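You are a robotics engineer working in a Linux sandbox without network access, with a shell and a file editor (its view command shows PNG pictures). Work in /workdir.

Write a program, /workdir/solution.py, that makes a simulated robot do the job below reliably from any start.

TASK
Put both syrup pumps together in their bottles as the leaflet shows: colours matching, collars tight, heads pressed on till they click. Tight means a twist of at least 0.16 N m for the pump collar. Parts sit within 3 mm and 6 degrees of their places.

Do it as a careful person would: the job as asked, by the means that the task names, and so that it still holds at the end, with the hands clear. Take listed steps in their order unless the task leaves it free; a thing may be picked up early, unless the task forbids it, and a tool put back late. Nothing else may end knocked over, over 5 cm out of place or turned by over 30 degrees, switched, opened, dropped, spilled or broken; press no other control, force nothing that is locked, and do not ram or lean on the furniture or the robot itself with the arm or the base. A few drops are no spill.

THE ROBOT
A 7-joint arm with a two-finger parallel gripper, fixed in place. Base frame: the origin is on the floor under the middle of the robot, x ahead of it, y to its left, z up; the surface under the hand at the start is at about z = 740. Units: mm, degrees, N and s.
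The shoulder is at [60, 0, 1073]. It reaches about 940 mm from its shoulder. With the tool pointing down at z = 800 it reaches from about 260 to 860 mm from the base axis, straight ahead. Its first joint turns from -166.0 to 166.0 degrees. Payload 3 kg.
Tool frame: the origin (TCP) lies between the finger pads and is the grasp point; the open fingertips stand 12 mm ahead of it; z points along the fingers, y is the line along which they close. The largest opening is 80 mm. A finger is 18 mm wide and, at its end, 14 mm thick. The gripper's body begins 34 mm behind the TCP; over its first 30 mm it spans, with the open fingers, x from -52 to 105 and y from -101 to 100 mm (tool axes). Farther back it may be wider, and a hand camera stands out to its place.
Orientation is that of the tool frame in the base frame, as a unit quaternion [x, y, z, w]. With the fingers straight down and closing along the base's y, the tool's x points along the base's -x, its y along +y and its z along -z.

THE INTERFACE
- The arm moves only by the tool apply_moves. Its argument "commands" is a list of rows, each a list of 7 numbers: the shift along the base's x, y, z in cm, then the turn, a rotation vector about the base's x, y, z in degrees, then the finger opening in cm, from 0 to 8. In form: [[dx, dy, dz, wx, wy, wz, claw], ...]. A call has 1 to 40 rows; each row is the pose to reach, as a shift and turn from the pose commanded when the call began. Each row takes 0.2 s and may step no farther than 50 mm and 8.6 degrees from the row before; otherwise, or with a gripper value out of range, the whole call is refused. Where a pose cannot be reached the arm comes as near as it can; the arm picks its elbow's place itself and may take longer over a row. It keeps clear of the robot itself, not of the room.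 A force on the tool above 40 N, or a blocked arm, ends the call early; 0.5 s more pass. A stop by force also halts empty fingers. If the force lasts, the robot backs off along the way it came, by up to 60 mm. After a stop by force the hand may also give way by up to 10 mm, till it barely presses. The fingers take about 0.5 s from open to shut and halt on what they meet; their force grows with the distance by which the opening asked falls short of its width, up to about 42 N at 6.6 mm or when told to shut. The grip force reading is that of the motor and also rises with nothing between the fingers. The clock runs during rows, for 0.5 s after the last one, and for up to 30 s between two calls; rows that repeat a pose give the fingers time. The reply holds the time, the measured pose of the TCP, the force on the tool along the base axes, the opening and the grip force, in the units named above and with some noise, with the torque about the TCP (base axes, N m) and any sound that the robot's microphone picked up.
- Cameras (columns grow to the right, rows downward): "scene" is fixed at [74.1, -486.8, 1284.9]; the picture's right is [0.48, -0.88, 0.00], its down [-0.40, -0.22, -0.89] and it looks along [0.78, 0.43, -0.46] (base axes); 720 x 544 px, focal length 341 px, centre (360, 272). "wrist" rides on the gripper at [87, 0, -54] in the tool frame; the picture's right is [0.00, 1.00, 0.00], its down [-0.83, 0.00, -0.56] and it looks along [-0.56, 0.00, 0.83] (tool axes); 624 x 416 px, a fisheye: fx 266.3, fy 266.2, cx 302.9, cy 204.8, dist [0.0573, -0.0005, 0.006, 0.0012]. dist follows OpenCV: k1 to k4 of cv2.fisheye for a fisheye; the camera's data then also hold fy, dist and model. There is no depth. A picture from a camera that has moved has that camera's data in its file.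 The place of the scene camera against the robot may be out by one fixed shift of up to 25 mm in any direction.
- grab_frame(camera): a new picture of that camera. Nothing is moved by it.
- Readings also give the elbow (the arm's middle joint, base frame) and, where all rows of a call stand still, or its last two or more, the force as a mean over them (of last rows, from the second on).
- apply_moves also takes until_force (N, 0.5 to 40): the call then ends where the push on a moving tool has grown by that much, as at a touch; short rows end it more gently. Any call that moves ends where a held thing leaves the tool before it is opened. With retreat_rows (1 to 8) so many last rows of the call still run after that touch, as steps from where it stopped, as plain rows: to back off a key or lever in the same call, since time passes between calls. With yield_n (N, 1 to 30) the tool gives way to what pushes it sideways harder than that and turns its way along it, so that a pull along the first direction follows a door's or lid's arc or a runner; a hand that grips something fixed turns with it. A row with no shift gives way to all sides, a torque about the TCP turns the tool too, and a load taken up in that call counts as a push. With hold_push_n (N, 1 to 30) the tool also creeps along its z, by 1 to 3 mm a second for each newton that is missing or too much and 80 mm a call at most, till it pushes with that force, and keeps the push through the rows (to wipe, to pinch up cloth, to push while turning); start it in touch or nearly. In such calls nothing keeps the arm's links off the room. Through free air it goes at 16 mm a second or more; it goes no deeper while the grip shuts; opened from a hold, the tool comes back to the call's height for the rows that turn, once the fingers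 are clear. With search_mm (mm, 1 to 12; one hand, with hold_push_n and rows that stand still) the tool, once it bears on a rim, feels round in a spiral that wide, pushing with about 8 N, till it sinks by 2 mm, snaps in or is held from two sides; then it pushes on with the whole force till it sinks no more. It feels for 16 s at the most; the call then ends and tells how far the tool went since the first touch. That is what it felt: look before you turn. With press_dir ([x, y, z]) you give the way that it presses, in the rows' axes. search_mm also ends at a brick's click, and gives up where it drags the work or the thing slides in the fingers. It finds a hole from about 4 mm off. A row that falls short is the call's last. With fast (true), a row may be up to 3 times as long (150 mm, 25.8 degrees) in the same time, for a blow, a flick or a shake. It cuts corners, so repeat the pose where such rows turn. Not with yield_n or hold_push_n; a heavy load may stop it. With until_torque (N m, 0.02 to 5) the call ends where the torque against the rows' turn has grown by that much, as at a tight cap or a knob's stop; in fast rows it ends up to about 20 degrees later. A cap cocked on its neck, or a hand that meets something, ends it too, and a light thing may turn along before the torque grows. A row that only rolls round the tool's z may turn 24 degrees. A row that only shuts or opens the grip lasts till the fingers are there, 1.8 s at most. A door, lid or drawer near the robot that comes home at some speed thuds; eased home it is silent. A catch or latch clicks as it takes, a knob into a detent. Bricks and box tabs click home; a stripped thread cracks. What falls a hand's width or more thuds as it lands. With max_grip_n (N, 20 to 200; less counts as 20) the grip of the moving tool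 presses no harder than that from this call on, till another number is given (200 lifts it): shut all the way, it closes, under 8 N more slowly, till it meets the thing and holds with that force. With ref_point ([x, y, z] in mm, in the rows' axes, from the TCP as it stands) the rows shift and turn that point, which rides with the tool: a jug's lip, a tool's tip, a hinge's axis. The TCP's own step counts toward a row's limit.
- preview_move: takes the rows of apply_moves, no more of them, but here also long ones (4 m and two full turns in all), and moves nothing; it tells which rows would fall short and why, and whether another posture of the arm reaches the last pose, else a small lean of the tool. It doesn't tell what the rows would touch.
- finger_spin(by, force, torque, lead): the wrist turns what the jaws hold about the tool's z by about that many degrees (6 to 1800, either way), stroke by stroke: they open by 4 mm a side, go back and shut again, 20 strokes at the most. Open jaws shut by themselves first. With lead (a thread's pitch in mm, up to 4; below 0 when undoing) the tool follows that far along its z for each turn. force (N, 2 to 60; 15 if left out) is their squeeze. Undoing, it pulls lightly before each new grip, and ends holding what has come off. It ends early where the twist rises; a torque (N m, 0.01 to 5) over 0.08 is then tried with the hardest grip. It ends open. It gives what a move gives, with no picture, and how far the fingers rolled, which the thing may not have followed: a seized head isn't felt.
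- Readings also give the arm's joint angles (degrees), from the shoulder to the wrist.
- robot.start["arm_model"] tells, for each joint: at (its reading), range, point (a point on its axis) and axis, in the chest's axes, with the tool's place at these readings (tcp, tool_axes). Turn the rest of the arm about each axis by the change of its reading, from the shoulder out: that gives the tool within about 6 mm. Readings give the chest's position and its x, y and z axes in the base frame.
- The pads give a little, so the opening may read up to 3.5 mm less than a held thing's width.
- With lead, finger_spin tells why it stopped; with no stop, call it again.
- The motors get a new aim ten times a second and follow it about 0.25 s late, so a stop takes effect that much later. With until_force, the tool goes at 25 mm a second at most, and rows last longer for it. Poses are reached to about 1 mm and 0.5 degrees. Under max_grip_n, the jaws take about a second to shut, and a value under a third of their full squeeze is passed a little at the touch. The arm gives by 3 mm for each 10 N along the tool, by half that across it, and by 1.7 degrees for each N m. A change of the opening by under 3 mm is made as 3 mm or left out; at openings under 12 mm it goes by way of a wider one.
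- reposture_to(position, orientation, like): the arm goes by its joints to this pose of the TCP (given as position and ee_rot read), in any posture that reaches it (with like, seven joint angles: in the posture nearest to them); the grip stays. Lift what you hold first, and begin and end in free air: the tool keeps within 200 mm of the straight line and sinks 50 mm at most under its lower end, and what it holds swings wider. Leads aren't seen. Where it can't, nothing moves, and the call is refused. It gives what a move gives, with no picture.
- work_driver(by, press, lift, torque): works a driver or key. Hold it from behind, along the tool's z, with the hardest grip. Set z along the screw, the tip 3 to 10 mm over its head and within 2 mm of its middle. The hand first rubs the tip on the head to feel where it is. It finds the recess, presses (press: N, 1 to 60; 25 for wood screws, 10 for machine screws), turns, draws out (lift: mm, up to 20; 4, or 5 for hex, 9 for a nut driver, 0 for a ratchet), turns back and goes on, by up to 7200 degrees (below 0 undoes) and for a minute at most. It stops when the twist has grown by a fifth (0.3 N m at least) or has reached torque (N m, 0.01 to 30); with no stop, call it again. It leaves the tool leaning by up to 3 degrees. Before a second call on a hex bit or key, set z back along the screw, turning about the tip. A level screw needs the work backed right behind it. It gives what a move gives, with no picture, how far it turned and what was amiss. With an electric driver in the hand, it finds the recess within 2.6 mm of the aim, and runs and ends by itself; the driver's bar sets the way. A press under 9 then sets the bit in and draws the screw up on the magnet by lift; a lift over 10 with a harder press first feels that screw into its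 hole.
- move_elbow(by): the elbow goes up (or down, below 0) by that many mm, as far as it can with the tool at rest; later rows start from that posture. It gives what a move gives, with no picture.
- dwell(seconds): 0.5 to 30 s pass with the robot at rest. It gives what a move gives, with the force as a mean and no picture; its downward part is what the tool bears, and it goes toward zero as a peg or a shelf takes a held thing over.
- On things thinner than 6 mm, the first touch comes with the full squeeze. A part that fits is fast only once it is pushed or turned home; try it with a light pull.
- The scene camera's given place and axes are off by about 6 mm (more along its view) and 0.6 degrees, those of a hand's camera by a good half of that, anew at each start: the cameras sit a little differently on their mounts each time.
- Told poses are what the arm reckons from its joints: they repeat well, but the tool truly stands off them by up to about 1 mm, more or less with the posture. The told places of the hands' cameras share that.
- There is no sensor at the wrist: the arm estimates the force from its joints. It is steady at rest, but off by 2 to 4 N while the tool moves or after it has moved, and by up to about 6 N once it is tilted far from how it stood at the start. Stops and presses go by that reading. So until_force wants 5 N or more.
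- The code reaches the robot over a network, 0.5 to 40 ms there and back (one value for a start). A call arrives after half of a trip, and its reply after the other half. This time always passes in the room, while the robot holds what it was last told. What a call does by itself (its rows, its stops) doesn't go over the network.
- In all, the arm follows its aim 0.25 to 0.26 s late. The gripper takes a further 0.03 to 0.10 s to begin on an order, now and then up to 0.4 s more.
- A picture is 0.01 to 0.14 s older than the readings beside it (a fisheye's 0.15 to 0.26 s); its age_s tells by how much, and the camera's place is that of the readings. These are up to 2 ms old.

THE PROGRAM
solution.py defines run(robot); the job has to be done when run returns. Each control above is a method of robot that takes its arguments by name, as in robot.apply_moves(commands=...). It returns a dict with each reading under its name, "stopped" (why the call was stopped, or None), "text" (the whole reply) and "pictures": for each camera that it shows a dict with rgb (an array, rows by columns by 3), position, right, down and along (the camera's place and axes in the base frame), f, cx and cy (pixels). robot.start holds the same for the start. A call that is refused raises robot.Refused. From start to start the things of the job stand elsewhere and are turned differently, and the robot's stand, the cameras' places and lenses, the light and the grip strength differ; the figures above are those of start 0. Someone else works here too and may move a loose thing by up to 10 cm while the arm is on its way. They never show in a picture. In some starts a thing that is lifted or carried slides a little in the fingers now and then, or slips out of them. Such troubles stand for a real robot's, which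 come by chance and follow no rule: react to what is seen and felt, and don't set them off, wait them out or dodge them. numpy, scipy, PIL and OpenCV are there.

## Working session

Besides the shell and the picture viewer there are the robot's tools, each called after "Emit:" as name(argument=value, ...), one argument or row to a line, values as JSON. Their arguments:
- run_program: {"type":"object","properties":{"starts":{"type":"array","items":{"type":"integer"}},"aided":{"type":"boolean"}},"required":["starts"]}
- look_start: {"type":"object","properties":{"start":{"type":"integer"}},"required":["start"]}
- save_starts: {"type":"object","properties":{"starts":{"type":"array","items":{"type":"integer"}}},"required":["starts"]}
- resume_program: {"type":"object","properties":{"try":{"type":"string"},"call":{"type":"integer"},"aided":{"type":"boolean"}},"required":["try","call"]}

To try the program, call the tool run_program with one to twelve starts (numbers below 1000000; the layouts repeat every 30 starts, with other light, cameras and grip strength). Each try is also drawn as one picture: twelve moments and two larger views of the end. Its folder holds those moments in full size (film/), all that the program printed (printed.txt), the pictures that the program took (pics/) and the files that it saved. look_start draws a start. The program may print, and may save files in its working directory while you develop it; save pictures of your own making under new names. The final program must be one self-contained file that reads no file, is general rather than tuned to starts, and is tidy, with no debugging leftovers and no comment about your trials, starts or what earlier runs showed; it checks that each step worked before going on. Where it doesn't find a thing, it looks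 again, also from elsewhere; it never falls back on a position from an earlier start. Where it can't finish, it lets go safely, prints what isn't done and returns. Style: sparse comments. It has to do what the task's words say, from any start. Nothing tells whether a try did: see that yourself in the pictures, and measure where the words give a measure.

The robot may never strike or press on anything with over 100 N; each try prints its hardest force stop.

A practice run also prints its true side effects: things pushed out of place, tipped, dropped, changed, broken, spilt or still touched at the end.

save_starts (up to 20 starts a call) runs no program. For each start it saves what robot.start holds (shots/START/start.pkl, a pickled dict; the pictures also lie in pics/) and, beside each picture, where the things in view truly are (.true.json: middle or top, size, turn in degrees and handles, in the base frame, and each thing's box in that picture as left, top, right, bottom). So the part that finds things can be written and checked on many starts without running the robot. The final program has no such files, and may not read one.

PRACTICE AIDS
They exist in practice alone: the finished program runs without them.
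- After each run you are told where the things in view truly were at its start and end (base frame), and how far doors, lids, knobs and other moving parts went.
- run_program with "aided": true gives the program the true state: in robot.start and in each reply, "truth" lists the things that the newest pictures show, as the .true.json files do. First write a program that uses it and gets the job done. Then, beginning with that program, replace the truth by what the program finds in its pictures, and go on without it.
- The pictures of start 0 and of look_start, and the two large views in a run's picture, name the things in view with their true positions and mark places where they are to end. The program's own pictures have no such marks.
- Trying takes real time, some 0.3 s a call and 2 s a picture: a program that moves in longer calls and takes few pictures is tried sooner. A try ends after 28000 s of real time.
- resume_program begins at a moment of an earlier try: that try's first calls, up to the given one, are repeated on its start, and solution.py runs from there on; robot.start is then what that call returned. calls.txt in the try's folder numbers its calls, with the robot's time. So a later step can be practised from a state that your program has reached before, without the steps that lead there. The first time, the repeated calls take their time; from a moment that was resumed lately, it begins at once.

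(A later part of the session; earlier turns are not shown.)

```bash
cd /workdir; cat dev/a_base.py dev/b_things.py dev/d_wfind.py
```

```text
"""Assembles two syrup pumps: barrels, springs, plungers, collars, heads."""
import contextlib
import itertools
import time

import cv2
import numpy as np
from scipy import ndimage
from scipy.spatial import KDTree
from scipy.spatial.transform import Rotation

TABLE, BOARD, TRAY, NECK = 740.0, 749.0, 744.0, 866.0
UP = np.array([0.0, 0.0, 1.0])
DOWN = np.diag([-1.0, 1.0, -1.0])
CAMERA = np.array([86.6, 0.0, -53.6])


class Trouble(Exception):
    """A step did not work out."""


class Unreachable(Trouble):
    """The arm has no way there."""


class Moved(Trouble):
    """The large things are not where they were seen."""


class Dropped(Trouble):
    """A part has left the fingers."""


class Lost(Trouble):
    """Looking again has not helped."""


def norm(v):
    return np.linalg.norm(v, axis=-1)


def unit(v):
    return v / (norm(v)[..., None] + 1e-12)


def turn(vector):
    return Rotation.from_rotvec(vector, degrees=True).as_matrix()


def turn_of(matrix):
    return Rotation.from_matrix(matrix).as_rotvec(degrees=True)


def turn_onto(a, b):
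    return turn(angle_between(a, b) * unit(np.cross(a, b)))


def about_x(angle):
    return turn(np.multiply.outer(angle, [1.0, 0.0, 0.0]))


def about_y(angle):
    return turn(np.multiply.outer(angle, [0.0, 1.0, 0.0]))


def about_z(angle):
    return turn(np.multiply.outer(angle, UP))


def heading(v):
    return np.degrees(np.arctan2(v[..., 1], v[..., 0]))


def level(angle):
    a = np.radians(angle)
    return np.stack([np.cos(a), np.sin(a), 0 * a], -1)


def angle_between(a, b):
    return np.degrees(np.arccos(np.clip((unit(a) * unit(b)).sum(-1), -1, 1)))


def wrap(angle):
    return (angle + 180) % 360 - 180


def grid(*axes):
    return [a.ravel() for a in np.meshgrid(*axes, indexing="ij")]


# ---------------------------------------------------------------- things

class Shape:
    """A stack of cylinders (radius, bottom, top); sides and rims (radius, height) show as edges."""

    def __init__(self, sides, rims, fill=(), spout=None):
        self.sides, self.rims, self.spout = sides, rims, spout
        self.solid = np.array([*sides, *fill], float)
        self.radius, self.low, self.high = self.solid[:, 0].max(), self.solid[:, 1].min(), self.solid[:, 2].max()
        step = 4 if self.radius < 25 else 9
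        rings = [(r, h) for r, a, b in self.solid for h in np.linspace(a, b, int((b - a) / step) + 2)]
        rings += [(r, self.high) for r in np.arange(1, self.solid[self.solid[:, 2].argmax(), 0], step)]
        self.skin = np.vstack([r * level(np.linspace(0, 360, int(6.3 * r / step) + 2)[1:]) + h * UP for r, h in rings])
        if spout is not None:
            self.skin = np.vstack([self.skin] + [spout + d for d in SPOUT_RADIUS * np.vstack([np.eye(3), -np.eye(3)])])

    def blocks(self, eye, points, margin, beyond=1.0):
        """Which sight lines meet the shape; they end at the points, or that many times as far."""
        radius, low, high = self.solid.T
        (x, y, z), (dx, dy, dz) = (np.moveaxis(v[..., None], -2, 0) for v in (eye, points - eye + 1e-9))
        a, b = (low - margin - z) / dz, (high + margin - z) / dz
        first, last = np.maximum(np.minimum(a, b), 0), np.minimum(np.maximum(a, b), beyond)
        t = np.clip(-(x * dx + y * dy) / (dx * dx + dy * dy), first, last)
        hit = ((first < last) & (np.hypot(x + t * dx, y + t * dy) < radius + margin)).any(-1)
        if self.spout is not None:
            sight, beads = (points - eye)[..., None, :], self.spout - eye[..., None, :]
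            t = np.minimum((sight * beads).sum(-1) / (sight * sight).sum(-1), beyond)
            hit |= (norm(beads - t[..., None] * sight) < SPOUT_RADIUS + margin).any(-1)
        return hit

    def contour(self, eyes, step):
        """Per eye: edge points, their normals, which of them show, and which lie on the outline."""
        eyes = eyes[:, None]
        r, h, sign = np.array([(r, h, sign) for r, low, high in self.sides for sign in (-1, 1)
                               for h in np.linspace(low + 1, high - 1, int((high - low) / step) + 1)]).T
        cosine = r / np.maximum(norm(eyes[..., :2]), 1e-6)
        normals = [level(heading(eyes) + sign * np.degrees(np.arccos(np.minimum(cosine, 1))))]
        points = [r[:, None] * normals[0] + h[:, None] * UP]
        for r, h in self.rims:
            a = np.linspace(0, 360, int(6.3 * r / step) + 3)[1:]
            points.append(r * level(a) + h * UP + 0 * eyes)
            normals.append(unit(np.cross(level(a + 90), points[-1] - eyes)))
        for sign in (-1, 1) if self.spout is not None else ():
            normals.append(sign * unit(np.cross(np.gradient(self.spout, axis=0), self.spout - eyes)))
            points.append(self.spout + SPOUT_RADIUS * normals[-1])
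        points, normals = np.hstack(points), np.hstack(normals)
        ahead, behind = (self.blocks(eyes, points + side * normals, 0, 9) for side in (0.9, -0.9))
        shown = ~self.blocks(eyes, points, -0.25)
        shown[:, :cosine.shape[1]] &= cosine < 1
        return points, np.where(ahead[..., None], -normals, normals), shown, shown & (ahead != behind)


SPOUT_RADIUS = 3.8
SPOUT = np.array([(x, 0, np.interp(x, (34, 44), (17, 13))) for x in np.arange(19, 44.1, 2.5)])
SHAPES = {
    "barrel": Shape([(3.5, -108, -54), (11.8, -45, 0), (11.8, 3, 14)],
                    [(3.5, -108), (16, 0), (16, 3), (11.8, 14), (9.3, 14)], [(16, 0, 3), (7.5, -51, -45)]),
    "spring": Shape([(7.7, 0, 30)], [(7.7, 0), (7.7, 30)]),
    "plunger": Shape([(8.2, 0, 14), (5.5, 14, 49.5)], [(8.2, 0), (8.2, 14), (5.5, 49.5)]),
    "collar": Shape([(21.5, 0, 33)], [(21.5, 0), (18, 0), (21.5, 33), (6.2, 33)]),
    "head": Shape([(12.6, 0, 15.2), (16.6, 15.2, 24)], [(12.1, 0), (6, 0), (16.6, 15.2), (15.9, 24)], spout=SPOUT),
    "bottle": Shape([(44.3, -112, -48), (17, -21, 0)], [(17, 0), (13, 0)],
                    [(44.3, -122, -112), (40, -48, -36), (30, -36, -27)]),
    "tube": Shape([(15.5, 0, 75)], [(15.5, 0), (15.5, 75), (12, 75)]),
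    "cup": Shape([(11.5, 0, 12)], [(11.5, 0), (11.5, 12), (8.3, 12)]),
    "socket": Shape([(11.8, 0, 17)], [(11.8, 0), (11.8, 17), (8.7, 17)]),
}


class Thing:
    """A part with its pose; its z is its axis, and a head's spout points along its x."""

    def __init__(self, kind, pos, rot=None, colour=None):
        self.kind, self.colour, self.shape = kind, colour, SHAPES[kind]
        self.pos = np.array(pos, float)
        self.rot = np.eye(3) if rot is None else np.array(rot, float)

    def __str__(self):
        return f"{self.colour} {self.kind}" if self.colour else self.kind

    @property
    def axis(self):
        return self.rot[:, 2]

    @property
    def middle(self):
        return self.at((self.shape.low + self.shape.high) / 2)

    def at(self, height):
        return self.pos + np.multiply.outer(height, self.axis)

    def moved(self, pos=None, rot=None):
        return Thing(self.kind, self.pos if pos is None else pos, self.rot if rot is None else rot, self.colour)

    def carried(self, shift, rot, pivot=0.0):
        """The thing turned about a pivot and then shifted."""
        return self.moved(rot @ (self.pos - pivot) + pivot + shift, rot @ self.rot)

    def flipped(self):
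        return self.carried(0, turn(180 * self.rot[:, 0]), self.middle)

    def skin(self):
        return self.shape.skin @ self.rot.T + self.pos

    def blocks(self, eye, points, margin, beyond=1.0):
        return self.shape.blocks((eye - self.pos) @ self.rot, (points - self.pos) @ self.rot, margin, beyond)


class Slab:
    """A flat rectangle on the table."""

    def __init__(self, centre, yaw, size, top):
        self.centre, self.yaw, self.top = np.array([centre[0], centre[1], 0.0]), yaw, top
        self.half = np.array(size) / 2

    def outside(self, points):
        return (np.abs(((points - self.centre) @ about_z(self.yaw))[..., :2]) - self.half).max(-1)

    def at(self, x, y, z):
        return np.stack(np.broadcast_arrays(x, y, z), -1) @ about_z(self.yaw).T + self.centre

    def rim(self, step):
        corners = self.half * [(1, 1), (-1, 1), (-1, -1), (1, -1), (1, 1)]
        x, y = np.concatenate([np.linspace(a, b, int(norm(b - a) / step) + 1)
                               for a, b in zip(corners, corners[1:])]).T
        return self.at(x, y, self.top)


def holders(board):
    """The tubes and sockets that are fixed on the drying board."""
    return [Thing(kind, board.at(x, y, BOARD)) for kind, x in (("tube", 80), ("cup", -5), ("socket", -90))
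            for y in (-50, 50)]


def bottles_at(centre, yaw):
    """The two bottles of the stand; the yaw leads from the red to the green one."""
    return [Thing("bottle", np.array([*centre[:2], NECK]) + side * level(yaw), about_z(yaw - 90), colour)
            for side, colour in ((-62, "red"), (62, "green"))]


def top_of(things):
    return max(thing.at(thing.shape.high)[2] for thing in things)


def stand_pose(bottles):
    return (bottles[0].pos + bottles[1].pos)[:2] / 2, heading(bottles[1].pos - bottles[0].pos)


def leaflet_skin(slab):
    """Points on the easel; the slab's x points the way that the leaflet faces."""
    t, y = grid(np.linspace(0, 1, 28), np.linspace(-214, 214, 36))
    face = slab.at(100 - 158 * t, y, TABLE + 270 * t)
    x, y, z = grid(np.linspace(-100, 100, 12), [-214, -110, 0, 110, 214], np.linspace(0, 270, 16))
    under = z < (100 - x) * 270 / 158
    return np.concatenate([face, slab.at(x[under], y[under], TABLE + z[under])])


# ---------------------------------------------------------------- finding

def blur(image, size):
    """A Gaussian blur that passes over blanks."""
    known = np.isfinite(image).astype(np.float32)
    return cv2.GaussianBlur(np.nan_to_num(image), (0, 0), size) / (cv2.GaussianBlur(known, (0, 0), size) + 1e-6)


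def from_above(views, images, centre, half, step, heights, spot=None):
    """The images merged into one plan of a square; with a spot size, only spots that large remain."""
    across = np.arange(-half, half + 1, step, dtype=float)
    points = np.stack(np.meshgrid(centre[0] + across, centre[1] + across, indexing="ij"), -1)
    total, count = 0, 1e-3
    for (view, image), z in itertools.product(zip(views, images), heights):
        layer = np.dstack([points, np.full(points.shape[:2], z)])
        value, distance = pick(image, view.project(layer)), norm(layer - view.eye)
        weight = np.isfinite(value) * ramp((view.eye[2] - z) / distance, 0.3, 0.6) * 300 / distance / len(heights)
        if spot:
            value = np.clip(blur(value, spot / step) - blur(value, 3.5 * spot / step), -0.3, 0.7)
        total, count = total + weight * np.nan_to_num(value), count + weight
    return points, (total / (count + 0.15)).astype(np.float32)


def best_placing(points, plans, templates, yaws):
    """Where and how turned the templates, lists of offsets and weights, gather most from the plans."""
    step, best = points[1, 0, 0] - points[0, 0, 0], (-np.inf, None, None)
    for yaw in yaws:
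        score = 0
        for plan, (offsets, weights) in zip(plans, templates):
            cells = np.rint((offsets @ about_z(yaw).T)[:, :2] / step).astype(int)
            size = np.abs(cells).max()
            kernel = np.zeros((2 * size + 1,) * 2, np.float32)
            np.add.at(kernel, tuple((cells + size).T), weights)
            score = score + cv2.filter2D(plan, -1, kernel, borderType=cv2.BORDER_CONSTANT)
        if score.max() > best[0]:
            best = (score.max(), points.reshape(-1, 2)[score.argmax()], yaw)
    return best


def find_stand(views, centre, half):
    plans = [from_above(views, [v.masked(colour) for v in views], centre, half, 5, (822,))
             for colour in ("red", "green")]
    ring = level(np.arange(0, 360, 15.0))
    templates = [(np.vstack([r * ring for r in (20, 32, 62)]) + [side, 0, 0], np.repeat([1, 1, -1], 24) / 96)
                 for side in (-62, 62)]
    score, centre, yaw = best_placing(plans[0][0], [p for _, p in plans], templates, np.arange(0, 360, 4.0))
    log("stand", score, centre, yaw)
    return fit_stand(views, bottles_at(centre, yaw), 12) if score > 0.5 else None


def fit_stand(views, things, reach, others=()):
    """Fits the two bottles, and the parts that follow them in the list, as one body."""
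    centre = (things[0].pos + things[1].pos) / 2
    return fit(views, lambda x: [t.carried([*x[:2], 0], about_z(x[2]), centre) for t in things],
               (reach, reach, reach / 2), others, reach * np.array([1, 0.7, 0.5, 0.4]))


def calibrate(views, bottles):
    """Finds the camera's mount together with the bottles."""
    (centre, yaw), mount = stand_pose(bottles), views[0].mount

    def model(x):
        mount[:] = x[:6]
        return bottles_at(centre + x[6:8], yaw + x[8])

    bottles = fit(views, model, (6, 6, 6, 0.4, 0.4, 0.4, 8, 8, 4), reaches=(14, 10, 7, 5, 4, 3, 2, 1.5, 1, 1))
    for view in views:
        view.maps.clear()
    return bottles


def find_slab(views, cue, top, centre):
    images, yaw = [v.masked(cue) for v in views], 0
    for half, step, yaws, width in ((600, 5, np.arange(0, 180, 2.0), 5), (260, 2, np.arange(-2, 2.1, 0.5), 2.5)):
        points, plan = from_above(views, images, centre, half, step, (750,))
        bands = [Slab((0, 0), 0, (300 + 2 * d, 280 + 2 * d), 0).rim(10) for d in (-40, -14, -width, width, 14)]
        weights = np.concatenate([np.full(len(b), w / len(b) / 3) for b, w in zip(bands, (1, 1, 1, -1, -1))])
        score, centre, yaw = best_placing(points, [plan], [(np.vstack(bands), weights)], yaw + yaws)
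    log("slab", cue, score, centre, yaw)
    return Slab(centre, yaw, (300, 280), top) if score > 0.3 else None


def fit_board(views, rough, turns=(0, 90, 180, 270)):
    """The board's exact place and its way round, by the holders on it."""
    found = []
    for yaw in rough.yaw + np.array(turns):
        fixed = fit(views, lambda x: holders(Slab(rough.centre[:2] + x[:2], yaw + x[2], (300, 280), BOARD)), (6, 6, 2),
                    reaches=(10, 7, 5, 3, 2))
        found.append((support(fixed, views)[0], len(found), fixed))
    log("board", [round(f[0], 2) for f in found])
    share, _, fixed = max(found)
    yaw = heading(fixed[0].pos - fixed[4].pos)
    centre = (fixed[0].pos + fixed[1].pos) / 2 - 80 * level(yaw)
    return Slab(centre, yaw, (300, 280), BOARD) if share > 0.35 else None


def find_leaflet(views, board, stand):
    """The leaflet stands behind the work, on the side of the board's tubes."""
    slopes = []
    for view in views:
        light = cv2.GaussianBlur(view.map("pale"), (0, 0), 1.2)
        slope = np.dstack([cv2.Sobel(light, -1, 1, 0), cv2.Sobel(light, -1, 0, 1)]) / 8
        slopes.append(slope / (norm(slope)[..., None] + 0.08) * view.map("open")[..., None])
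    centre = board.at(270.0, (np.append(stand, 0) - board.centre) @ level(board.yaw + 90), 0.0)
    yaw, score = board.yaw + 180, 0
    for half, step, swing in ((150, 5, 8), (8, 2, 2)):
        shifts = np.stack(grid(*[np.arange(-half, half + 1.0, step)] * 2, [0.0]), 1)
        found = []
        for a in yaw + np.linspace(-swing, swing, 9):
            points, outward = (v[16::2] for v in leaflet_edges(Slab(centre, a, (193, 420), 1005)))
            total, count = 0, 10
            for view, slope in zip(views, slopes):
                along = view.project(points + np.cross(outward, np.cross(outward[0], outward[8]))) - view.project(points)
                pixels = view.project(points + shifts[:, None])
                total = total + np.abs((pick(slope, pixels) * (unit(along)[:, ::-1] * [1, -1])).sum(-1)).sum(1)
                count = count + pick(view.map("open"), pixels).sum(1)
            found.append(((total / count).max(), a, (total / count).argmax()))
        score, yaw, i = max(found)
        centre = centre + shifts[i]
    log("leaflet", score)
    return Slab(centre, yaw, (193, 420), 1005) if score > 0.3 else None


# size of the spot that a part makes, its height on the axis, and its axis' height when it lies
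SPOTS = {"barrel": (8, -18, 13.5), "spring": (5, 15, 7.7), "plunger": (5, 22, 7.2), "collar": (12, 16.5, 21.5),
         "head": (10, 12, 17)}


def resting(room, kind, colour, place):
    """The ways in which a part may rest at a place, each as a list of poses."""
    _, height, lift = SPOTS[kind]
    ground = np.array([*place[:2], room.floor(place)])
    yaws = np.arange(0, 180 if kind == "spring" else 360, {"barrel": 6.0, "head": 10.0}.get(kind, 15.0))
    ways = [[Thing(kind, ground + lift * UP - height * level(a), about_z(a) @ about_y(90) @ about_z(roll), colour)
             for a in yaws] for roll in ((73, -73) if kind == "head" else [0])]
    if kind != "barrel":
        ways.append([Thing(kind, ground, about_z(a), colour) for a in (yaws if kind == "head" else [0.0])])
    if kind == "head":
        ways.append([head.flipped() for head in ways[-1]])
    return ways


def search(views, images, poses, shifts):
    """Scores of the poses, each with its own shifts, by how much the part stands out along its outline."""
    pos, rot, shape = np.array([p.pos for p in poses]), np.array([p.rot for p in poses]), poses[0].shape
    middle = np.array([p.middle for p in poses])[:, None]
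    total, count = 0, 0
    for view, image in zip(views, images):
        local, normals, _, outline = shape.contour(((view.eye - pos)[:, None] @ rot)[:, 0], 5.0)
        distance = norm(middle[0, 0] - view.eye)
        moves = (view.project(middle + shifts) - view.project(middle))[:, :, None]
        inner, outer = (pick(image, view.project((local + d * normals) @ rot.transpose(0, 2, 1) + pos[:, None])[:, None]
                             + moves) for d in (-2.8, 2.2 + distance / 300))
        contrast = np.clip(inner - outer, -0.5, 1)
        weight = outline[:, None] / outline.sum(1)[:, None, None] * 300 / distance
        total = total + (weight * np.nan_to_num(contrast)).sum(2)
        count = count + (weight * np.isfinite(contrast)).sum(2)
    return total / ((count if shape.spout is None else count.max()) + 0.4)


def best_pose(views, images, poses):
    kind = poses[0].kind
    along, across = grid(np.arange(-28.0, 29, 4) if kind == "barrel" else np.arange(-12.0, 13, 3), np.arange(-12.0, 13, 3))
    yaws = np.array([heading(p.axis) for p in poses])[:, None]
    shifts = along[:, None] * level(yaws) + across[:, None] * level(yaws + 90)
    scores = search(views, images, poses, shifts)
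    i, j = np.unravel_index(scores.argmax(), scores.shape)
    part = poses[i].carried(shifts[i, j], np.eye(3))
    lying, across = abs(part.axis[2]) < 0.7, np.cross(UP, part.axis)
    swings = itertools.product([0, -4, 4][:1 + 2 * (lying or kind == "head")], [0, -7, 7][:1 + 2 * lying],
                               [0, -14, 14][:1 + 2 * (lying and kind == "head")])
    poses = [part.carried(0, about_z(a) @ turn(b * across) @ turn(c * part.axis), part.at(SPOTS[kind][1]))
             for a, b, c in swings]
    shifts = np.stack(grid(*[np.arange(-4.5, 5, 1.5)] * 2, [-6.0, -3, 0, 3] if len(views) > 1 else [0.0]), 1)
    scores = search(views, images, poses, np.tile(shifts, (len(poses), 1, 1))) - np.abs(shifts[:, 2]) / 300
    i, j = np.unravel_index(scores.argmax(), scores.shape)
    score, part = scores[i, j], poses[i].carried(shifts[j], np.eye(3))
    if kind == "spring" and abs(part.axis[2]) < 0.7:
        # a long edge scores as well beyond the ends
        score -= max(0, search(views, images, [part], np.outer([-32, 32], part.axis)[None]).max())
    return score, part


def settle(room, part, views, others):
    """The exact pose of a part that rests on the table."""
    if abs(part.axis[2]) < 0.95:
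        options = dict(shifts=(5, 5, 3), turns=(5, 5, 5), others=others, pivot=part.at(SPOTS[part.kind][1]))
        part = adjust(part, views, **options)
        slides = (0, -6, 6, -12, 12, -18, 18)[:7 if part.kind == "barrel" else 3]
        return likeliest([part.moved(part.at(s)) for s in slides], views, reaches=(4, 2.5, 1.5, 1), **options)[1]
    spin = (0, 0, 8 * (part.kind == "head"))
    part = adjust(part, views, (5, 5, 4 * (len(views) > 1)), spin, others)
    drops = room.floor(part.pos + 4 * level(np.arange(0, 360, 45.0))) - part.skin()[:, 2].min()
    part = adjust(part.carried(drops[np.abs(drops).argmin()] * UP, np.eye(3)), views, (3, 3, 0), spin, others,
                  reaches=(3, 2, 1))
    share = support([part], views, others)[0]
    if share < 0.75 and part.kind in ("collar", "head") and len(views) > 1:
        # it may stand aslant on an edge
        aslant = [part.carried(3 * UP, turn(12 * level(a)), part.middle) for a in range(0, 360, 90)]
        part = max((share + 0.12, part), likeliest(aslant, views, (4, 4, 4), (10, 10, spin[2]), others),
                   key=lambda f: f[0])[1]
    return part


def coils(view, spring):
    """How clearly a picture shows stripes of the spring's pitch on it."""
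    side = heading((view.eye - spring.pos) @ spring.rot)
    a, h = np.meshgrid(side + np.arange(-60, 61, 12.0), np.arange(1, 29.1, 0.5), indexing="ij")
    pixels = view.project((7 * level(a) + h[..., None] * UP) @ spring.rot.T + spring.pos).astype(np.float32)
    light = cv2.remap(view.map("light"), pixels[..., 0], pixels[..., 1], cv2.INTER_CUBIC)
    light -= ndimage.gaussian_filter1d(light, 4, 1)
    return 1.4 * np.abs((light * np.exp(2j * np.pi * h / 4.5)).mean(1)).mean() / (light.std() + 0.02)


def holed(views, collar):
    """How well the pictures bear out that the small hole is in a collar's top, from -1 to 1."""
    r, a = grid((1.5, 4, 12, 15), np.arange(0, 360, 15.0))
    total, count, face = 0, 0.2, (r[:, None] * level(a)) @ collar.rot.T
    for view, (height, side) in itertools.product(views, ((0, -1), (33, 1))):
        middle = collar.at(height)
        weight = ramp(side * unit(view.eye - middle) @ collar.axis, 0.25, 0.55)
        weight *= pick(view.map("open"), view.project(middle))
        light = pick(view.map("light"), view.project(middle + face))
        dark = np.percentile(light[r > 8], 25) - np.percentile(light[r < 8], 15)
        total, count = total + side * weight * (2 * ramp(dark, 0.15, 0.4) - 1), count + weight
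    return total / count


def clutter(view, barrel):
    """How much fine detail a picture shows in a barrel's mouth."""
    light = cv2.GaussianBlur(view.map("light"), (0, 0), 0.8) - cv2.GaussianBlur(view.map("light"), (0, 0), 2.5)
    r, a = grid(np.arange(1.0, 7), np.arange(0, 360, 10.0))
    return pick(light, view.project(barrel.at(14) + r[:, None] * level(a))).std()


def nearest_views(views, place, count=5):
    worth = [pick(v.map("open"), v.project(place)) / norm(v.eye - place) for v in views]
    return [views[i] for i in np.argsort(worth)[::-1][:count] if worth[i] > 0]


class Hunt:
    """The search for one kind of part in some pictures."""

    def __init__(self, room, views, kind, colour):
        self.room, self.views, self.kind, self.colour, self.others = room, views, kind, colour, room.things
        cue = cue_of(Thing(kind, UP, None, colour))
        alike = [t for t in self.others if colour in (None, t.colour)]
        sheet = leaflet_edges(room.leaflet, 6, 30 if colour else 0)[0]
        self.images = {v: v.masked(cue, alike, sheet) for v in views}

    def places(self, centre, half):
        """Where something like the part shows within a square, the likeliest first."""
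        points, plan = from_above(self.views, self.images.values(), centre, half, 4, (754, 766), SPOTS[self.kind][0])
        plan[np.abs(norm(points - self.room.kin.shoulder[:2]) - 600) > 370] = 0
        peaks = (plan == ndimage.maximum_filter(plan, 7)) & (plan > 0.04)
        worth = plan[peaks] / (1 + (norm(points[peaks] - centre[:2]) / 400) ** 2)
        found = []
        for place in points[peaks][np.argsort(-worth)[:10]]:
            score, part = max(self.poses(np.append(place, 760)), key=lambda f: f[0], default=(0, None))
            if score > 0.15:
                found.append((score / (1 + (norm(place - centre[:2]) / 700) ** 2), part.at(SPOTS[self.kind][1])))
        return [place for _, place in sorted(found, key=lambda f: -f[0])]

    def poses(self, place):
        views = nearest_views(self.views, place)
        return [best_pose(views, [self.images[v] for v in views], poses)
                for poses in resting(self.room, self.kind, self.colour, place) if views]

    def judge(self, place):
        """The part's likeliest pose at a place, and a mark for it: the higher, the surer it is there."""
        best, poses, views = (0, None), self.poses(place), nearest_views(self.views, place)
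        if self.kind == "collar":
            poses += [(score, part.flipped()) for score, part in poses]
        for score, part in poses:
            if score > 0.6 * max(s for s, _ in poses):
                part = settle(self.room, part, views, self.others)
                if not self.colour and any(t.blocks(part.middle, part.middle[None] + 0.1, 1) for t in self.room.loose):
                    continue
                mark = score + support([part], views, self.others)[0] + 0.07 * (abs(part.axis[2]) > 0.9)
                if self.kind == "spring":
                    mark += np.mean([coils(view, part) for view in views[:2]]) + 0.2
                if self.kind == "collar":
                    mark += 0.15 * (holed(views, part) - 0.6)
                mark += 0.15 * (self.kind == "head")
                log("     judge", part, part.middle, part.axis * 10, "%.2f %.2f" % (score, mark))
                best = max(best, (mark, part), key=lambda f: f[0])
        return best
```

```bash
cd /workdir; cat dev/d_view.py dev/z_log.py dev/off.py dev/t13.py dev/x.sh
```

```text
# ---------------------------------------------------------------- pictures

def disc(size):
    return cv2.getStructuringElement(cv2.MORPH_ELLIPSE, (size, size))


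def ramp(x, low, high):
    return np.clip((x - low) / (high - low), 0, 1)


def cue_of(thing):
    """The map in which a thing stands out."""
    return thing.colour or {"spring": "wire"}.get(thing.kind, "pale")


class View:
    """A picture of the hand camera. All views share the mount's error and the white balance."""

    def __init__(self, picture, pos, rot, width, mount, gains):
        self.lens, self.rgb, self.mount, self.gains = picture, picture["rgb"], mount, gains
        self.axes = np.array([picture["right"], picture["down"], picture["along"]]).T
        self.pos, self.rot, self.width, self.maps = pos, rot, width, {}

    @property
    def eye(self):
        return self.pos + self.rot @ (CAMERA + self.mount[:3])

    def bend(self, angle):
        k, t = self.lens["dist"], angle * angle
        return angle * (1 + t * (k[0] + t * (k[1] + t * (k[2] + t * k[3]))))

    def project(self, points):
        x, y, z = np.moveaxis((points - self.eye) @ (self.axes @ turn(self.mount[3:])), -1, 0)
        r = np.hypot(x, y) + 1e-9
        scale = self.bend(np.minimum(np.arctan2(r, z), 1.6)) / r
        return np.stack([self.lens["f"] * scale * x + self.lens["cx"],
                         self.lens["fy"] * scale * y + self.lens["cy"]], -1)

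    def rays(self):
        """The sight line of every second pixel."""
        v, u = np.mgrid[0.5:self.rgb.shape[0]:2, 0.5:self.rgb.shape[1]:2]
        x, y = (u - self.lens["cx"]) / self.lens["f"], (v - self.lens["cy"]) / self.lens["fy"]
        r, table = np.hypot(x, y) + 1e-9, np.linspace(0, 1.5, 60)
        angle = np.interp(r, self.bend(table), table)
        rays = np.stack([np.sin(angle) * x / r, np.sin(angle) * y / r, np.cos(angle)], -1)
        return rays @ (self.axes @ turn(self.mount[3:])).T

    def clear(self, things=(), sheet=None):
        """The pixels that show neither the hand, nor one of the things, nor the sheet with that outline."""
        rays, eye = self.rays(), self.eye
        free = rays @ self.axes[:, 2] > 0.52
        centres, halves = hand_boxes(self.width, camera=False)
        start, inverse = (eye - self.pos) @ self.rot, (1 / (rays @ self.rot + 1e-9)).astype(np.float32)
        for low, high in zip(centres - halves - start, centres + halves - start):
            a, b = inverse * low.astype(np.float32), inverse * high.astype(np.float32)
            free &= np.maximum(np.minimum(a, b).max(-1), 0) >= np.maximum(a, b).min(-1)
        for thing in things:
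            sight = thing.middle - eye
            near = rays @ sight > np.sqrt(max(sight @ sight - 85 ** 2, 0))
            free[near] &= ~thing.blocks(eye, eye + 100 * rays[near], 1.5 + norm(sight) / 150, 99)
        free = np.kron(free, np.ones((2, 2), np.uint8))
        if sheet is not None:
            cv2.fillPoly(free, [self.project(sheet).astype(np.int32)], 0)
        return cv2.erode(free, disc(5), borderValue=0) > 0

    def map(self, name):
        if name not in self.maps:
            self.maps[name] = self.make_map(name).astype(np.float32)
        return self.maps[name]

    def make_map(self, name):
        if name == "open":
            return self.clear()
        if name == "light":
            return np.log(self.rgb.mean(2) + 25)
        rgb = cv2.GaussianBlur(self.rgb.astype(np.float32), (0, 0), 0.7)
        if name == "lab":
            return cv2.cvtColor(rgb / 255, cv2.COLOR_RGB2Lab)
        r, g, b = np.moveaxis(rgb * self.gains, -1, 0)
        if name == "wire":
            light = cv2.GaussianBlur(self.map("light"), (0, 0), 0.7)
            fine = cv2.morphologyEx(light, cv2.MORPH_CLOSE, disc(9)) - cv2.morphologyEx(light, cv2.MORPH_OPEN, disc(9))
            fine = cv2.morphologyEx(cv2.morphologyEx(fine, cv2.MORPH_CLOSE, disc(3)), cv2.MORPH_OPEN, disc(7))
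            tint = cv2.GaussianBlur(np.ptp([r, g, b], axis=0) / (r + g + b + 20), (0, 0), 1)
            return 0.6 * ramp(fine, 0.04, 0.15) + 0.6 * ramp(-tint, -0.17, -0.05)
        if name == "pale":
            return np.log(np.minimum(np.minimum(r, g), b) + 20) / 0.3
        red = ramp((r - g) / (r + g + 14), 0.22, 0.42)
        return {"red": red,
                "green": ramp((g - np.maximum(r, b)) / (g + np.maximum(r, b) + 14), 0.08, 0.24),
                "blue": ramp((b - r) / (b + r + 14), 0.12, 0.28),
                "wood": ramp((r - b) / (r + b + 14), 0.05, 0.18) * (1 - red)}[name]

    def masked(self, name, things=(), sheet=None):
        """A map with blanks where the hand or the things are."""
        return np.where(self.clear(things, sheet), self.map(name), np.nan).astype(np.float32)


def pick(image, pixels):
    u, v = np.moveaxis(np.rint(pixels).astype(int), -1, 0)
    return image[np.clip(v, 0, image.shape[0] - 1), np.clip(u, 0, image.shape[1] - 1)]


def leaflet_edges(slab, spare=0, foot=0):
    """Points round the leaflet's face above its foot, and the outward direction at each."""
    up = np.array([foot - spare, foot - spare, 258 + spare, 258 + spare, foot - spare])
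    corners = slab.at(93 - 0.585 * up, (210 + spare) * np.array([-1, 1, 1, -1, -1]), 745 + up)
    points = np.vstack([np.linspace(a, b, 17)[:-1] for a, b in zip(corners, corners[1:])])
    return points, np.repeat(unit(np.roll(np.diff(corners, axis=0), 1, 0)), 16, 0)


class Match:
    """The edges in a picture that lie nearest to a thing's contour."""

    def __init__(self, view, thing, others, reach):
        eye = view.eye
        step = max(1.5, norm(thing.middle - eye) / 110)
        local, normals, shown, outline = (a[0] for a in thing.shape.contour(((eye - thing.pos) @ thing.rot)[None], step))
        wiry, by_colour = thing.kind == "spring", reach > 4 and thing.colour
        points, keep = local @ thing.rot.T + thing.pos, outline if wiry or by_colour else shown
        self.full = keep.sum()
        keep = keep & (pick(view.map("open"), view.project(points)) > 0)
        for other in others:
            if norm(np.cross(unit(thing.middle - eye), other.middle - eye)) < 150:
                keep &= ~other.blocks(eye, points + 3 * unit(eye - points), 0.8)
        self.view, self.local, self.outline, points = view, local[keep], outline[keep], points[keep]
        self.count = len(points)
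        if not self.count:
            return
        pixels = view.project(points)
        across = view.project(points + normals[keep] @ thing.rot.T) - pixels
        self.normals, window = unit(across), max(1.6, reach * np.median(norm(across)))
        s = np.arange(-int(2 * window) - 8, int(2 * window) + 9) / 2
        u, v = np.moveaxis(pixels[:, None] + s[:, None] * self.normals[:, None], -1, 0).astype(np.float32)
        profile = cv2.remap(view.map(thing.colour if by_colour else "lab"), u, v, cv2.INTER_CUBIC)
        if wiry:
            # coils have edges all over, so the outline is where the background begins
            ground = profile[:, s > window + 1]
            profile = ramp(norm((profile - ground.mean(1, keepdims=True)) * [0.6, 1, 1]), 2, 12)
            profile = np.maximum.accumulate(profile[:, ::-1], 1)[:, ::-1]
            slope = -40 * ndimage.gaussian_filter1d(profile, 2, 1, order=1)
        elif by_colour:
            slope = -88 * ndimage.gaussian_filter1d(profile, 4, 1, order=1)
        else:
            slope = 2 * norm(ndimage.gaussian_filter1d(profile, 0.9, 1, order=1))
        peak = (slope[:, 1:-1] >= slope[:, :-2]) & (slope[:, 1:-1] > slope[:, 2:]) & (np.abs(s[1:-1]) <= window)
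        worth = peak * np.sqrt(np.maximum(slope[:, 1:-1], 0)) * np.exp(-0.7 * (s[1:-1] / window) ** 2)
        k, rows = worth.argmax(1) + 1, np.arange(len(points))
        before, top, after = (slope[rows, k + d] for d in (-1, 0, 1))
        self.offset = s[k] + np.clip(0.25 * (before - after) / np.minimum(before - 2 * top + after, -1e-6), -0.25, 0.25)
        self.weight = ramp(top, 1.0, 5.0) * (worth.max(1) > 0)
        self.targets = pixels + self.offset[:, None] * self.normals
        self.scatter = max(0.5, window / 4, 0.9 * wiry)

    def miss(self, thing):
        pixels = self.view.project(self.local @ thing.rot.T + thing.pos)
        return ((pixels - self.targets) * self.normals).sum(1)


def fit(views, model, spread, others=(), reaches=(6, 4, 2.5, 1.5, 1)):
    """Fits model(x), a list of things, to the pictures; x is expected within its spread of zero."""
    spread, x = np.array(spread, float), np.zeros(len(spread))
    for reach in reaches:
        things = model(x)
        matches = [(i, Match(view, thing, [t for t in (*things, *others) if t is not thing], reach))
                   for i, thing in enumerate(things) for view in views]
        matches = [(i, m) for i, m in matches if m.count]
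        if not matches:
            break

        def miss(x):
            moved = model(x)
            return np.concatenate([m.miss(moved[i]) for i, m in matches])

        now = miss(x)
        weight, outline, scatter = (np.concatenate([getattr(m, name) * np.ones(m.count) for _, m in matches])
                                    for name in ("weight", "outline", "scatter"))
        # the last unknown is how far a bright outline bleeds
        jac = np.column_stack([(miss(x + 0.01 * step) - now) / 0.01 for step in np.diag(spread)] + [0.6 * outline])
        start, change = np.append(x / np.maximum(spread, 1e-9), 0), np.zeros(len(x) + 1)
        for _ in range(6):
            w = weight / (1 + ((now + jac @ change) / scatter) ** 2) / (5 * scatter ** 2)
            change = -np.linalg.solve(jac.T * w @ jac + np.eye(len(change)), jac.T * w @ now + start)
        x = x + spread * change[:-1]
    return model(x)


def adjust(thing, views, shifts, turns, others=(), axes=np.eye(3), pivot=None, **options):
    """The thing's pose, free by about so many mm along the axes and degrees about them."""
    pivot = thing.middle if pivot is None else pivot
    return fit(views, lambda x: [thing.carried(axes @ x[:3], turn(axes @ x[3:]), pivot)], [*shifts, *turns],
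               others, **options)[0]


def likeliest(guesses, views, shifts, turns, others=(), **options):
    """The support and the pose of the guess that adjusts best; the first clear one is taken."""
    best = (-1, None)
    for guess in guesses:
        thing = adjust(guess, views, shifts, turns, others, **options)
        best = max(best, (support([thing], views, others)[0], thing), key=lambda f: f[0])
        if best[0] > 0.8:
            break
    return best


def support(things, views, others=()):
    """The share of the things' contours that the pictures bear out, and the share that could show."""
    matches = [Match(view, thing, [t for t in (*things, *others) if t is not thing], 2.5)
               for thing in things for view in views]
    good = sum((m.weight * (np.abs(m.offset) < 2 * m.scatter - 0.3)).sum() for m in matches if m.count)
    count = sum(m.count for m in matches)
    return good / (count + 5), count / (sum(m.full for m in matches) + 1e-9)




import pickle, traceback, sys
np.set_printoptions(precision=1, suppress=True, linewidth=220)
LOG, VIEWS, TRUTH, CALLS, T0 = [], [], [], [0], time.time()
def log(*a): LOG.append(' '.join('%.1f' % x if isinstance(x, (float, np.floating)) else str(x) for x in a))
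def log_view(view, reply):
    if reply.get('truth') is not None: TRUTH[:] = reply['truth']
    VIEWS.append(dict(pic=view.lens, pos=view.pos, rot=view.rot, width=view.width, truth=list(TRUTH))); log('  view', len(VIEWS) - 1, 'real %.0f' % (time.time() - T0))
def truth_of(p):
    c = p.middle + (15 * p.rot[:, 0] if p.kind == 'head' else 0)
    T = [t for t in TRUTH if p.kind in t['name'] and (p.colour or '') in t['name']]
    if not T: return ''
    t = min(T, key=lambda t: norm(c - t['centre'])); return 'err %s tilt %s yaw %s' % (c - t['centre'], t['tilt'], t['yaw'])
def log_held(p): VIEWS[-1]['held'] = (p.kind, p.pos, p.rot, p.colour)
ROOMS = []
def log_room(scout):
    r = scout.room; sl = lambda s: (s.centre, s.yaw, s.half * 2, s.top)
    ROOMS.append(dict(mount=scout.mount.copy(), gains=scout.gains.copy(), stand=stand_pose(r.bottles), board=sl(r.board), tray=sl(r.tray), leaflet=sl(r.leaflet), loose=[(t.kind, t.pos, t.rot, t.colour) for t in r.loose]))
class Counted:
    def __init__(s, r): s.r = r
    def __getattr__(s, n):
        f = getattr(s.r, n)
        if n in ('start', 'Refused'): return f
        def g(**k):
            CALLS[0] += 1; return f(**k)
        return g
_run = run
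def run(robot):
    try: _run(Counted(robot))
    except BaseException:
        log(traceback.format_exc()); print(traceback.format_exc()[-900:])
    open('log.txt', 'w').write('\n'.join(LOG)); pickle.dump(dict(views=dict(enumerate(VIEWS)), start=robot.start, rooms=ROOMS), open('data.pkl', 'wb'))
    print('\n'.join(l[:110] for l in LOG if any(k in l[:12] for k in ('TROUBLE', 'DROP', 'MEND', 'MOVE', 'SEARCH', 'INJECT'))), 'real %.0f' % (time.time() - T0))
# offline helpers
import pickle,time,sys,json
np.set_printoptions(precision=1, suppress=True, linewidth=200)
def log(*a): print(*a)
def load(run):
    d=pickle.load(open(run+'/data.pkl','rb')); mount=np.zeros(6); gains=np.ones(3)
    V={n:View(v['pic'],v['pos'],v['rot'],v['width'],mount,gains) for n,v in d['views'].items()}
    return d,V,mount,gains
def overlay(view,things,extra=None,mask=None,crop=None,size=380,name=''):
    im=view.rgb[:,:,::-1].copy()
    if mask is not None: im[~mask]=im[~mask]*0.5+np.array([100,0,60])
    U=[]
    for t in things:
        l,n,sh,ou=(a[0] for a in t.shape.contour(((view.eye-t.pos)@t.rot)[None],2.5))
        U.append(view.project(l[sh]@t.rot.T+t.pos))
    if extra is not None: U.append(view.project(extra))
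    M=np.array([[-1.,0,623],[0,-1,415]]); wh=(624,416)
    if crop is not None:
        c=view.project(crop[0]); h=crop[1]*266/norm(crop[0]-view.eye); sc=size/2/h
        M=np.array([[-sc,0,size/2+sc*c[0]],[0,-sc,size/2+sc*c[1]]]); wh=(size,size)
    im=cv2.warpAffine(im,M,wh,flags=cv2.INTER_CUBIC)
    for q in (np.vstack(U)@M[:,:2].T+M[:,2] if U else []):
        if abs(q).max()<2000: cv2.circle(im,(int(q[0]*16),int(q[1]*16)),12,(255,0,255),-1,cv2.LINE_AA,4)
    cv2.putText(im,name,(3,15),0,.5,(0,255,255)); return im
def sheet(ims,nc,f='/workdir/v.jpg'):
    ims=list(ims)
    while len(ims)%nc: ims.append(ims[0]*0)
    cv2.imwrite(f,np.vstack([np.hstack(ims[i:i+nc]) for i in range(0,len(ims),nc)]),[1,90])
def room_of(d,V,mount,gains,k=0,loose=True):
    r=d['rooms'][k]; mount[:]=r['mount']; gains[:]=r['gains']; room=Room(d['start'])
    room.set_stand(bottles_at(*r['stand'])); room.set_board(Slab(*r['board'])); room.tray=Slab(*r['tray']); room.leaflet=Slab(*r['leaflet'])
    if loose: room.loose=[Thing(*t) for t in r['loose']]
    return room
def truths(d,i,kind): return [t for t in d['views'][i]['truth'] if kind in t['name']]
# finder benchmark on survey views: x.sh t13 kind part(0/1) variant
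import re,glob
def log(*a): pass
kind=sys.argv[1]; GL=float(sys.argv[3])
src=open('/workdir/dev/d_wfind.py').read()
if GL>0:
    s=src[src.index('def search('):src.index('def best_pose(')].replace('contrast = np.clip(inner - outer, -0.5, 1)','contrast = np.clip(np.where((outer > %f) & (inner > outer - 2.2), np.abs(inner - outer), inner - outer), -0.5, 1)'%(np.log(GL+20)/.3)); exec(s)
runs=sorted(glob.glob('runs/0[12][089]_start*')); runs=[r for r in runs if r[5:8] in('019','020')]
for f in runs[int(sys.argv[2])::2]:
    d,V,mount,gains=load(f); room=room_of(d,V,mount,gains)
    L=open(f+'/log.txt').read(); n=int(re.findall(r'view (\d+)',L[:L.index('     judge')])[-1])+1
    views=[V[i] for i in range(n-11,n)]
    room.loose=[t for t in room.loose if t.kind in('head','collar')]
    T={tuple(t['centre']) for i in range(n-8,n) for t in d['views'][i]['truth'] if kind in t['name']}; T=[np.array(t) for t in T]
    h=Hunt(room,views,kind,None); o=[]; fl=[]; seen=set()
    for k,p in enumerate(h.places(room.board.centre,320)[:6]):
        mark,part=h.judge(p)
        if part is None: continue
        e=[norm(part.middle-t) for t in T]; j=int(np.argmin(e))
        if e[j]<5:
            if j not in seen: o.append('#%d %.2f e%.1f'%(k,mark,e[j])); seen.add(j)
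        elif e[j]<40: o.append('(near %.2f e%.0f)'%(mark,e[j]))
        else: fl.append(mark)
    print(f[5:],len(T),' | '.join(o),' false %.2f'%max(fl,default=0),flush=True)
#!/bin/bash
cd /workdir; cat dev/a_base.py dev/b_things.py dev/c_arm.py dev/d_view.py $(ls dev/d_wfind.py 2>/dev/null) dev/e_plan.py dev/off.py dev/$1.py > /tmp/x_$1.py; n=$1; shift; OMP_NUM_THREADS=1 python /tmp/x_$n.py "$@"
```

```bash
cd /workdir; grep -n "barrel\|view\|TROUBLE\|##" runs/020_start38/log.txt | cut -c1-140 | sed -n 1,110p
```

```text
2:## barrel red 1.4 call 1
5:  view 0 real 5
8:  view 1 real 9
14:  view 2 real 14
18:  view 3 real 27
21:  view 4 real 32
24:  view 5 real 37
32:  view 6 real 72
35:  view 7 real 77
38:  view 8 real 82
44:  view 9 real 88
48:  view 10 real 96
51:  view 11 real 101
54:  view 12 real 105
60:  view 13 real 112
81:     judge barrel [659.  379.  760.3] [-1.7 -9.8  0.9] 0.68 1.45
82:found barrel [659.  379.  760.3] [-1.7 -9.8  0.9] 1.45 err [-1.   1.  -0.7] tilt 85 yaw -10.0
83:     judge barrel [832.4 269.6 761.4] [ 9.8 -1.8 -1.3] 0.47 1.16
84:     judge barrel [817.2 269.2 762.5] [-9.7  2.  -1.4] 0.44 0.65
85:     judge barrel [790.7 -38.5 760.6] [ 1.3 -9.9 -0.6] 0.41 0.62
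86:     judge barrel [790.5 156.6 757.7] [-9.8  1.9  0.2] 0.29 0.40
87:     judge barrel [738.5 308.7 768. ] [-9.4 -2.6 -2. ] 0.31 0.55
88:     judge barrel [788.1 166.  753.2] [-9.9  0.2  1.1] 0.27 0.38
91:  view 14 real 401
100:  view 15 real 411
101:     judge barrel [836.6 275.8 754.2] [ 9.7 -2.3 -0.8] 0.52 1.01
104:  view 16 real 416
107:  view 17 real 421
108:     judge barrel [803.5 273.1 762.2] [-10.   -0.    0.3] 0.36 0.58
111:  view 18 real 431
114:  view 19 real 435
115:     judge barrel [807.6 -23.6 746.7] [-0.  -9.9  1.2] 0.40 0.61
126:  view 20 real 451
129:  view 21 real 457
132:  view 22 real 464
135:  view 23 real 469
136:     judge barrel [824.4 267.8 765. ] [-9.7  1.9 -1.7] 0.41 0.60
137:     judge barrel [821.3 266.7 764.9] [-9.9  1.2 -1.1] 0.43 0.62
138:     judge barrel [744.6 311.1 757.9] [-9.8 -1.2  1.3] 0.33 0.52
139:     judge barrel [806.4 167.1 760.5] [-10.   -0.1  -0.8] 0.33 0.47
140:     judge barrel [735.9 307.4 760.4] [-9.8 -1.7  1.3] 0.33 0.62
143:  view 24 real 489
146:  view 25 real 494
149:  view 26 real 500
152:  view 27 real 506
153:     judge barrel [830.5 263.7 770.7] [-9.9  1.3 -0.9] 0.46 0.68
154:  grasp barrel cost 10.1 lean 50.0 h -14.7 open 41.6 [653.5 347.6 766.2] [ 1.   5.6 -8.2] [1.4 8.1 5.7]
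158:  view 28 real 518
168:  view 29 real 539
179:  view 30 real 560
182:  view 31 real 566
185:  view 32 real 572
187:  inspect barrel [-0.4  0.8 -0. ] [-0.2  0.1  0. ] 0.87 err [-0.2  1.  -0. ] tilt 0 yaw 167.0
188:## barrel green 204.4 call 88
191:  view 33 real 578
194:  view 34 real 582
197:  view 35 real 587
200:  view 36 real 593
201:     judge barrel [802.  158.  757.1] [-9.3  3.4  1.4] 0.40 0.60
202:     judge barrel [579.  577.4 753.6] [ 9.8 -1.8 -0.2] 0.33 0.48
203:     judge barrel [749.6 642.3 748.2] [-6.4 -7.6  1.1] 0.37 0.69
204:     judge barrel [831.  277.4 757.6] [-9.9  1.1  0.5] 0.37 0.76
205:     judge barrel [593.7 577.4 748.2] [ 9.7 -2.2  0.8] 0.33 0.49
206:     judge barrel [819.1 619.9 753.9] [-5.  -8.6  0. ] 0.32 0.50
209:  view 37 real 607
212:  view 38 real 614
213:     judge barrel [820.8 279.7 759.2] [-9.9  1.6  0.1] 0.46 0.83
214:     judge barrel [751.8 652.9 755.4] [-6.2 -7.8 -1.2] 0.34 0.60
217:  view 39 real 622
220:  view 40 real 626
223:  view 41 real 629
227:  view 42 real 636
230:  view 43 real 639
233:  view 44 real 643
241:  view 45 real 653
244:  view 46 real 657
247:  view 47 real 662
250:  view 48 real 666
254:  view 49 real 671
257:  view 50 real 675
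260:  view 51 real 680
263:  view 52 real 686
285:     judge barrel [832.6 270.3 760.6] [ 9.8 -1.9 -1.1] 0.47 1.13
286:     judge barrel [820.9 268.7 761.9] [-9.8  1.9 -1.2] 0.42 0.65
287:     judge barrel [767.7 311.2 762.8] [-10.    0.9   0.1] 0.28 0.61
288:     judge barrel [810.6 160.1 767.6] [-9.6  1.9 -1.9] 0.27 0.36
289:     judge barrel [832.9 563.6 753.6] [-9.7 -2.5  0.4] 0.28 0.42
290:     judge barrel [800.6 166.4 748.2] [-9.9 -0.3  1.1] 0.30 0.40
293:  view 53 real 737
296:  view 54 real 743
297:     judge barrel [834.1 275.3 753.5] [ 9.6 -2.9  0.3] 0.53 1.18
300:  view 55 real 748
303:  view 56 real 754
304:     judge barrel [770.9 275.9 759.6] [9.8 1.1 1.6] 0.50 0.76
307:  view 57 real 761
310:  view 58 real 767
311:     judge barrel [760.4 289.8 766.3] [-9.2  3.7 -1. ] 0.41 0.74
322:  view 59 real 784
325:  view 60 real 789
331:  view 61 real 796
334:  view 62 real 801
335:     judge barrel [548.  184.6 757. ] [1.  9.9 0.6] 0.38 0.60
336:     judge barrel [546.8 254.6 753.4] [ 0.9 10.  -0. ] 0.39 0.59
337:     judge barrel [778.6 231.  751.3] [-9.5 -3.   0.4] 0.30 0.56
338:     judge barrel [826.2 279.3 760. ] [-9.7  2.4 -0.1] 0.27 0.61
339:     judge barrel [715.  573.1 754.2] [ 9.9 -1.  -0.1] 0.25 0.49
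340:     judge barrel [515.8 592.1 739.5] [-9.8 -1.7  1.3] 0.21 0.42
343:  view 63 real 816
346:  view 64 real 822
347:     judge barrel [781.2 281.5 753.2] [9.8 1.4 1. ] 0.40 0.67
```

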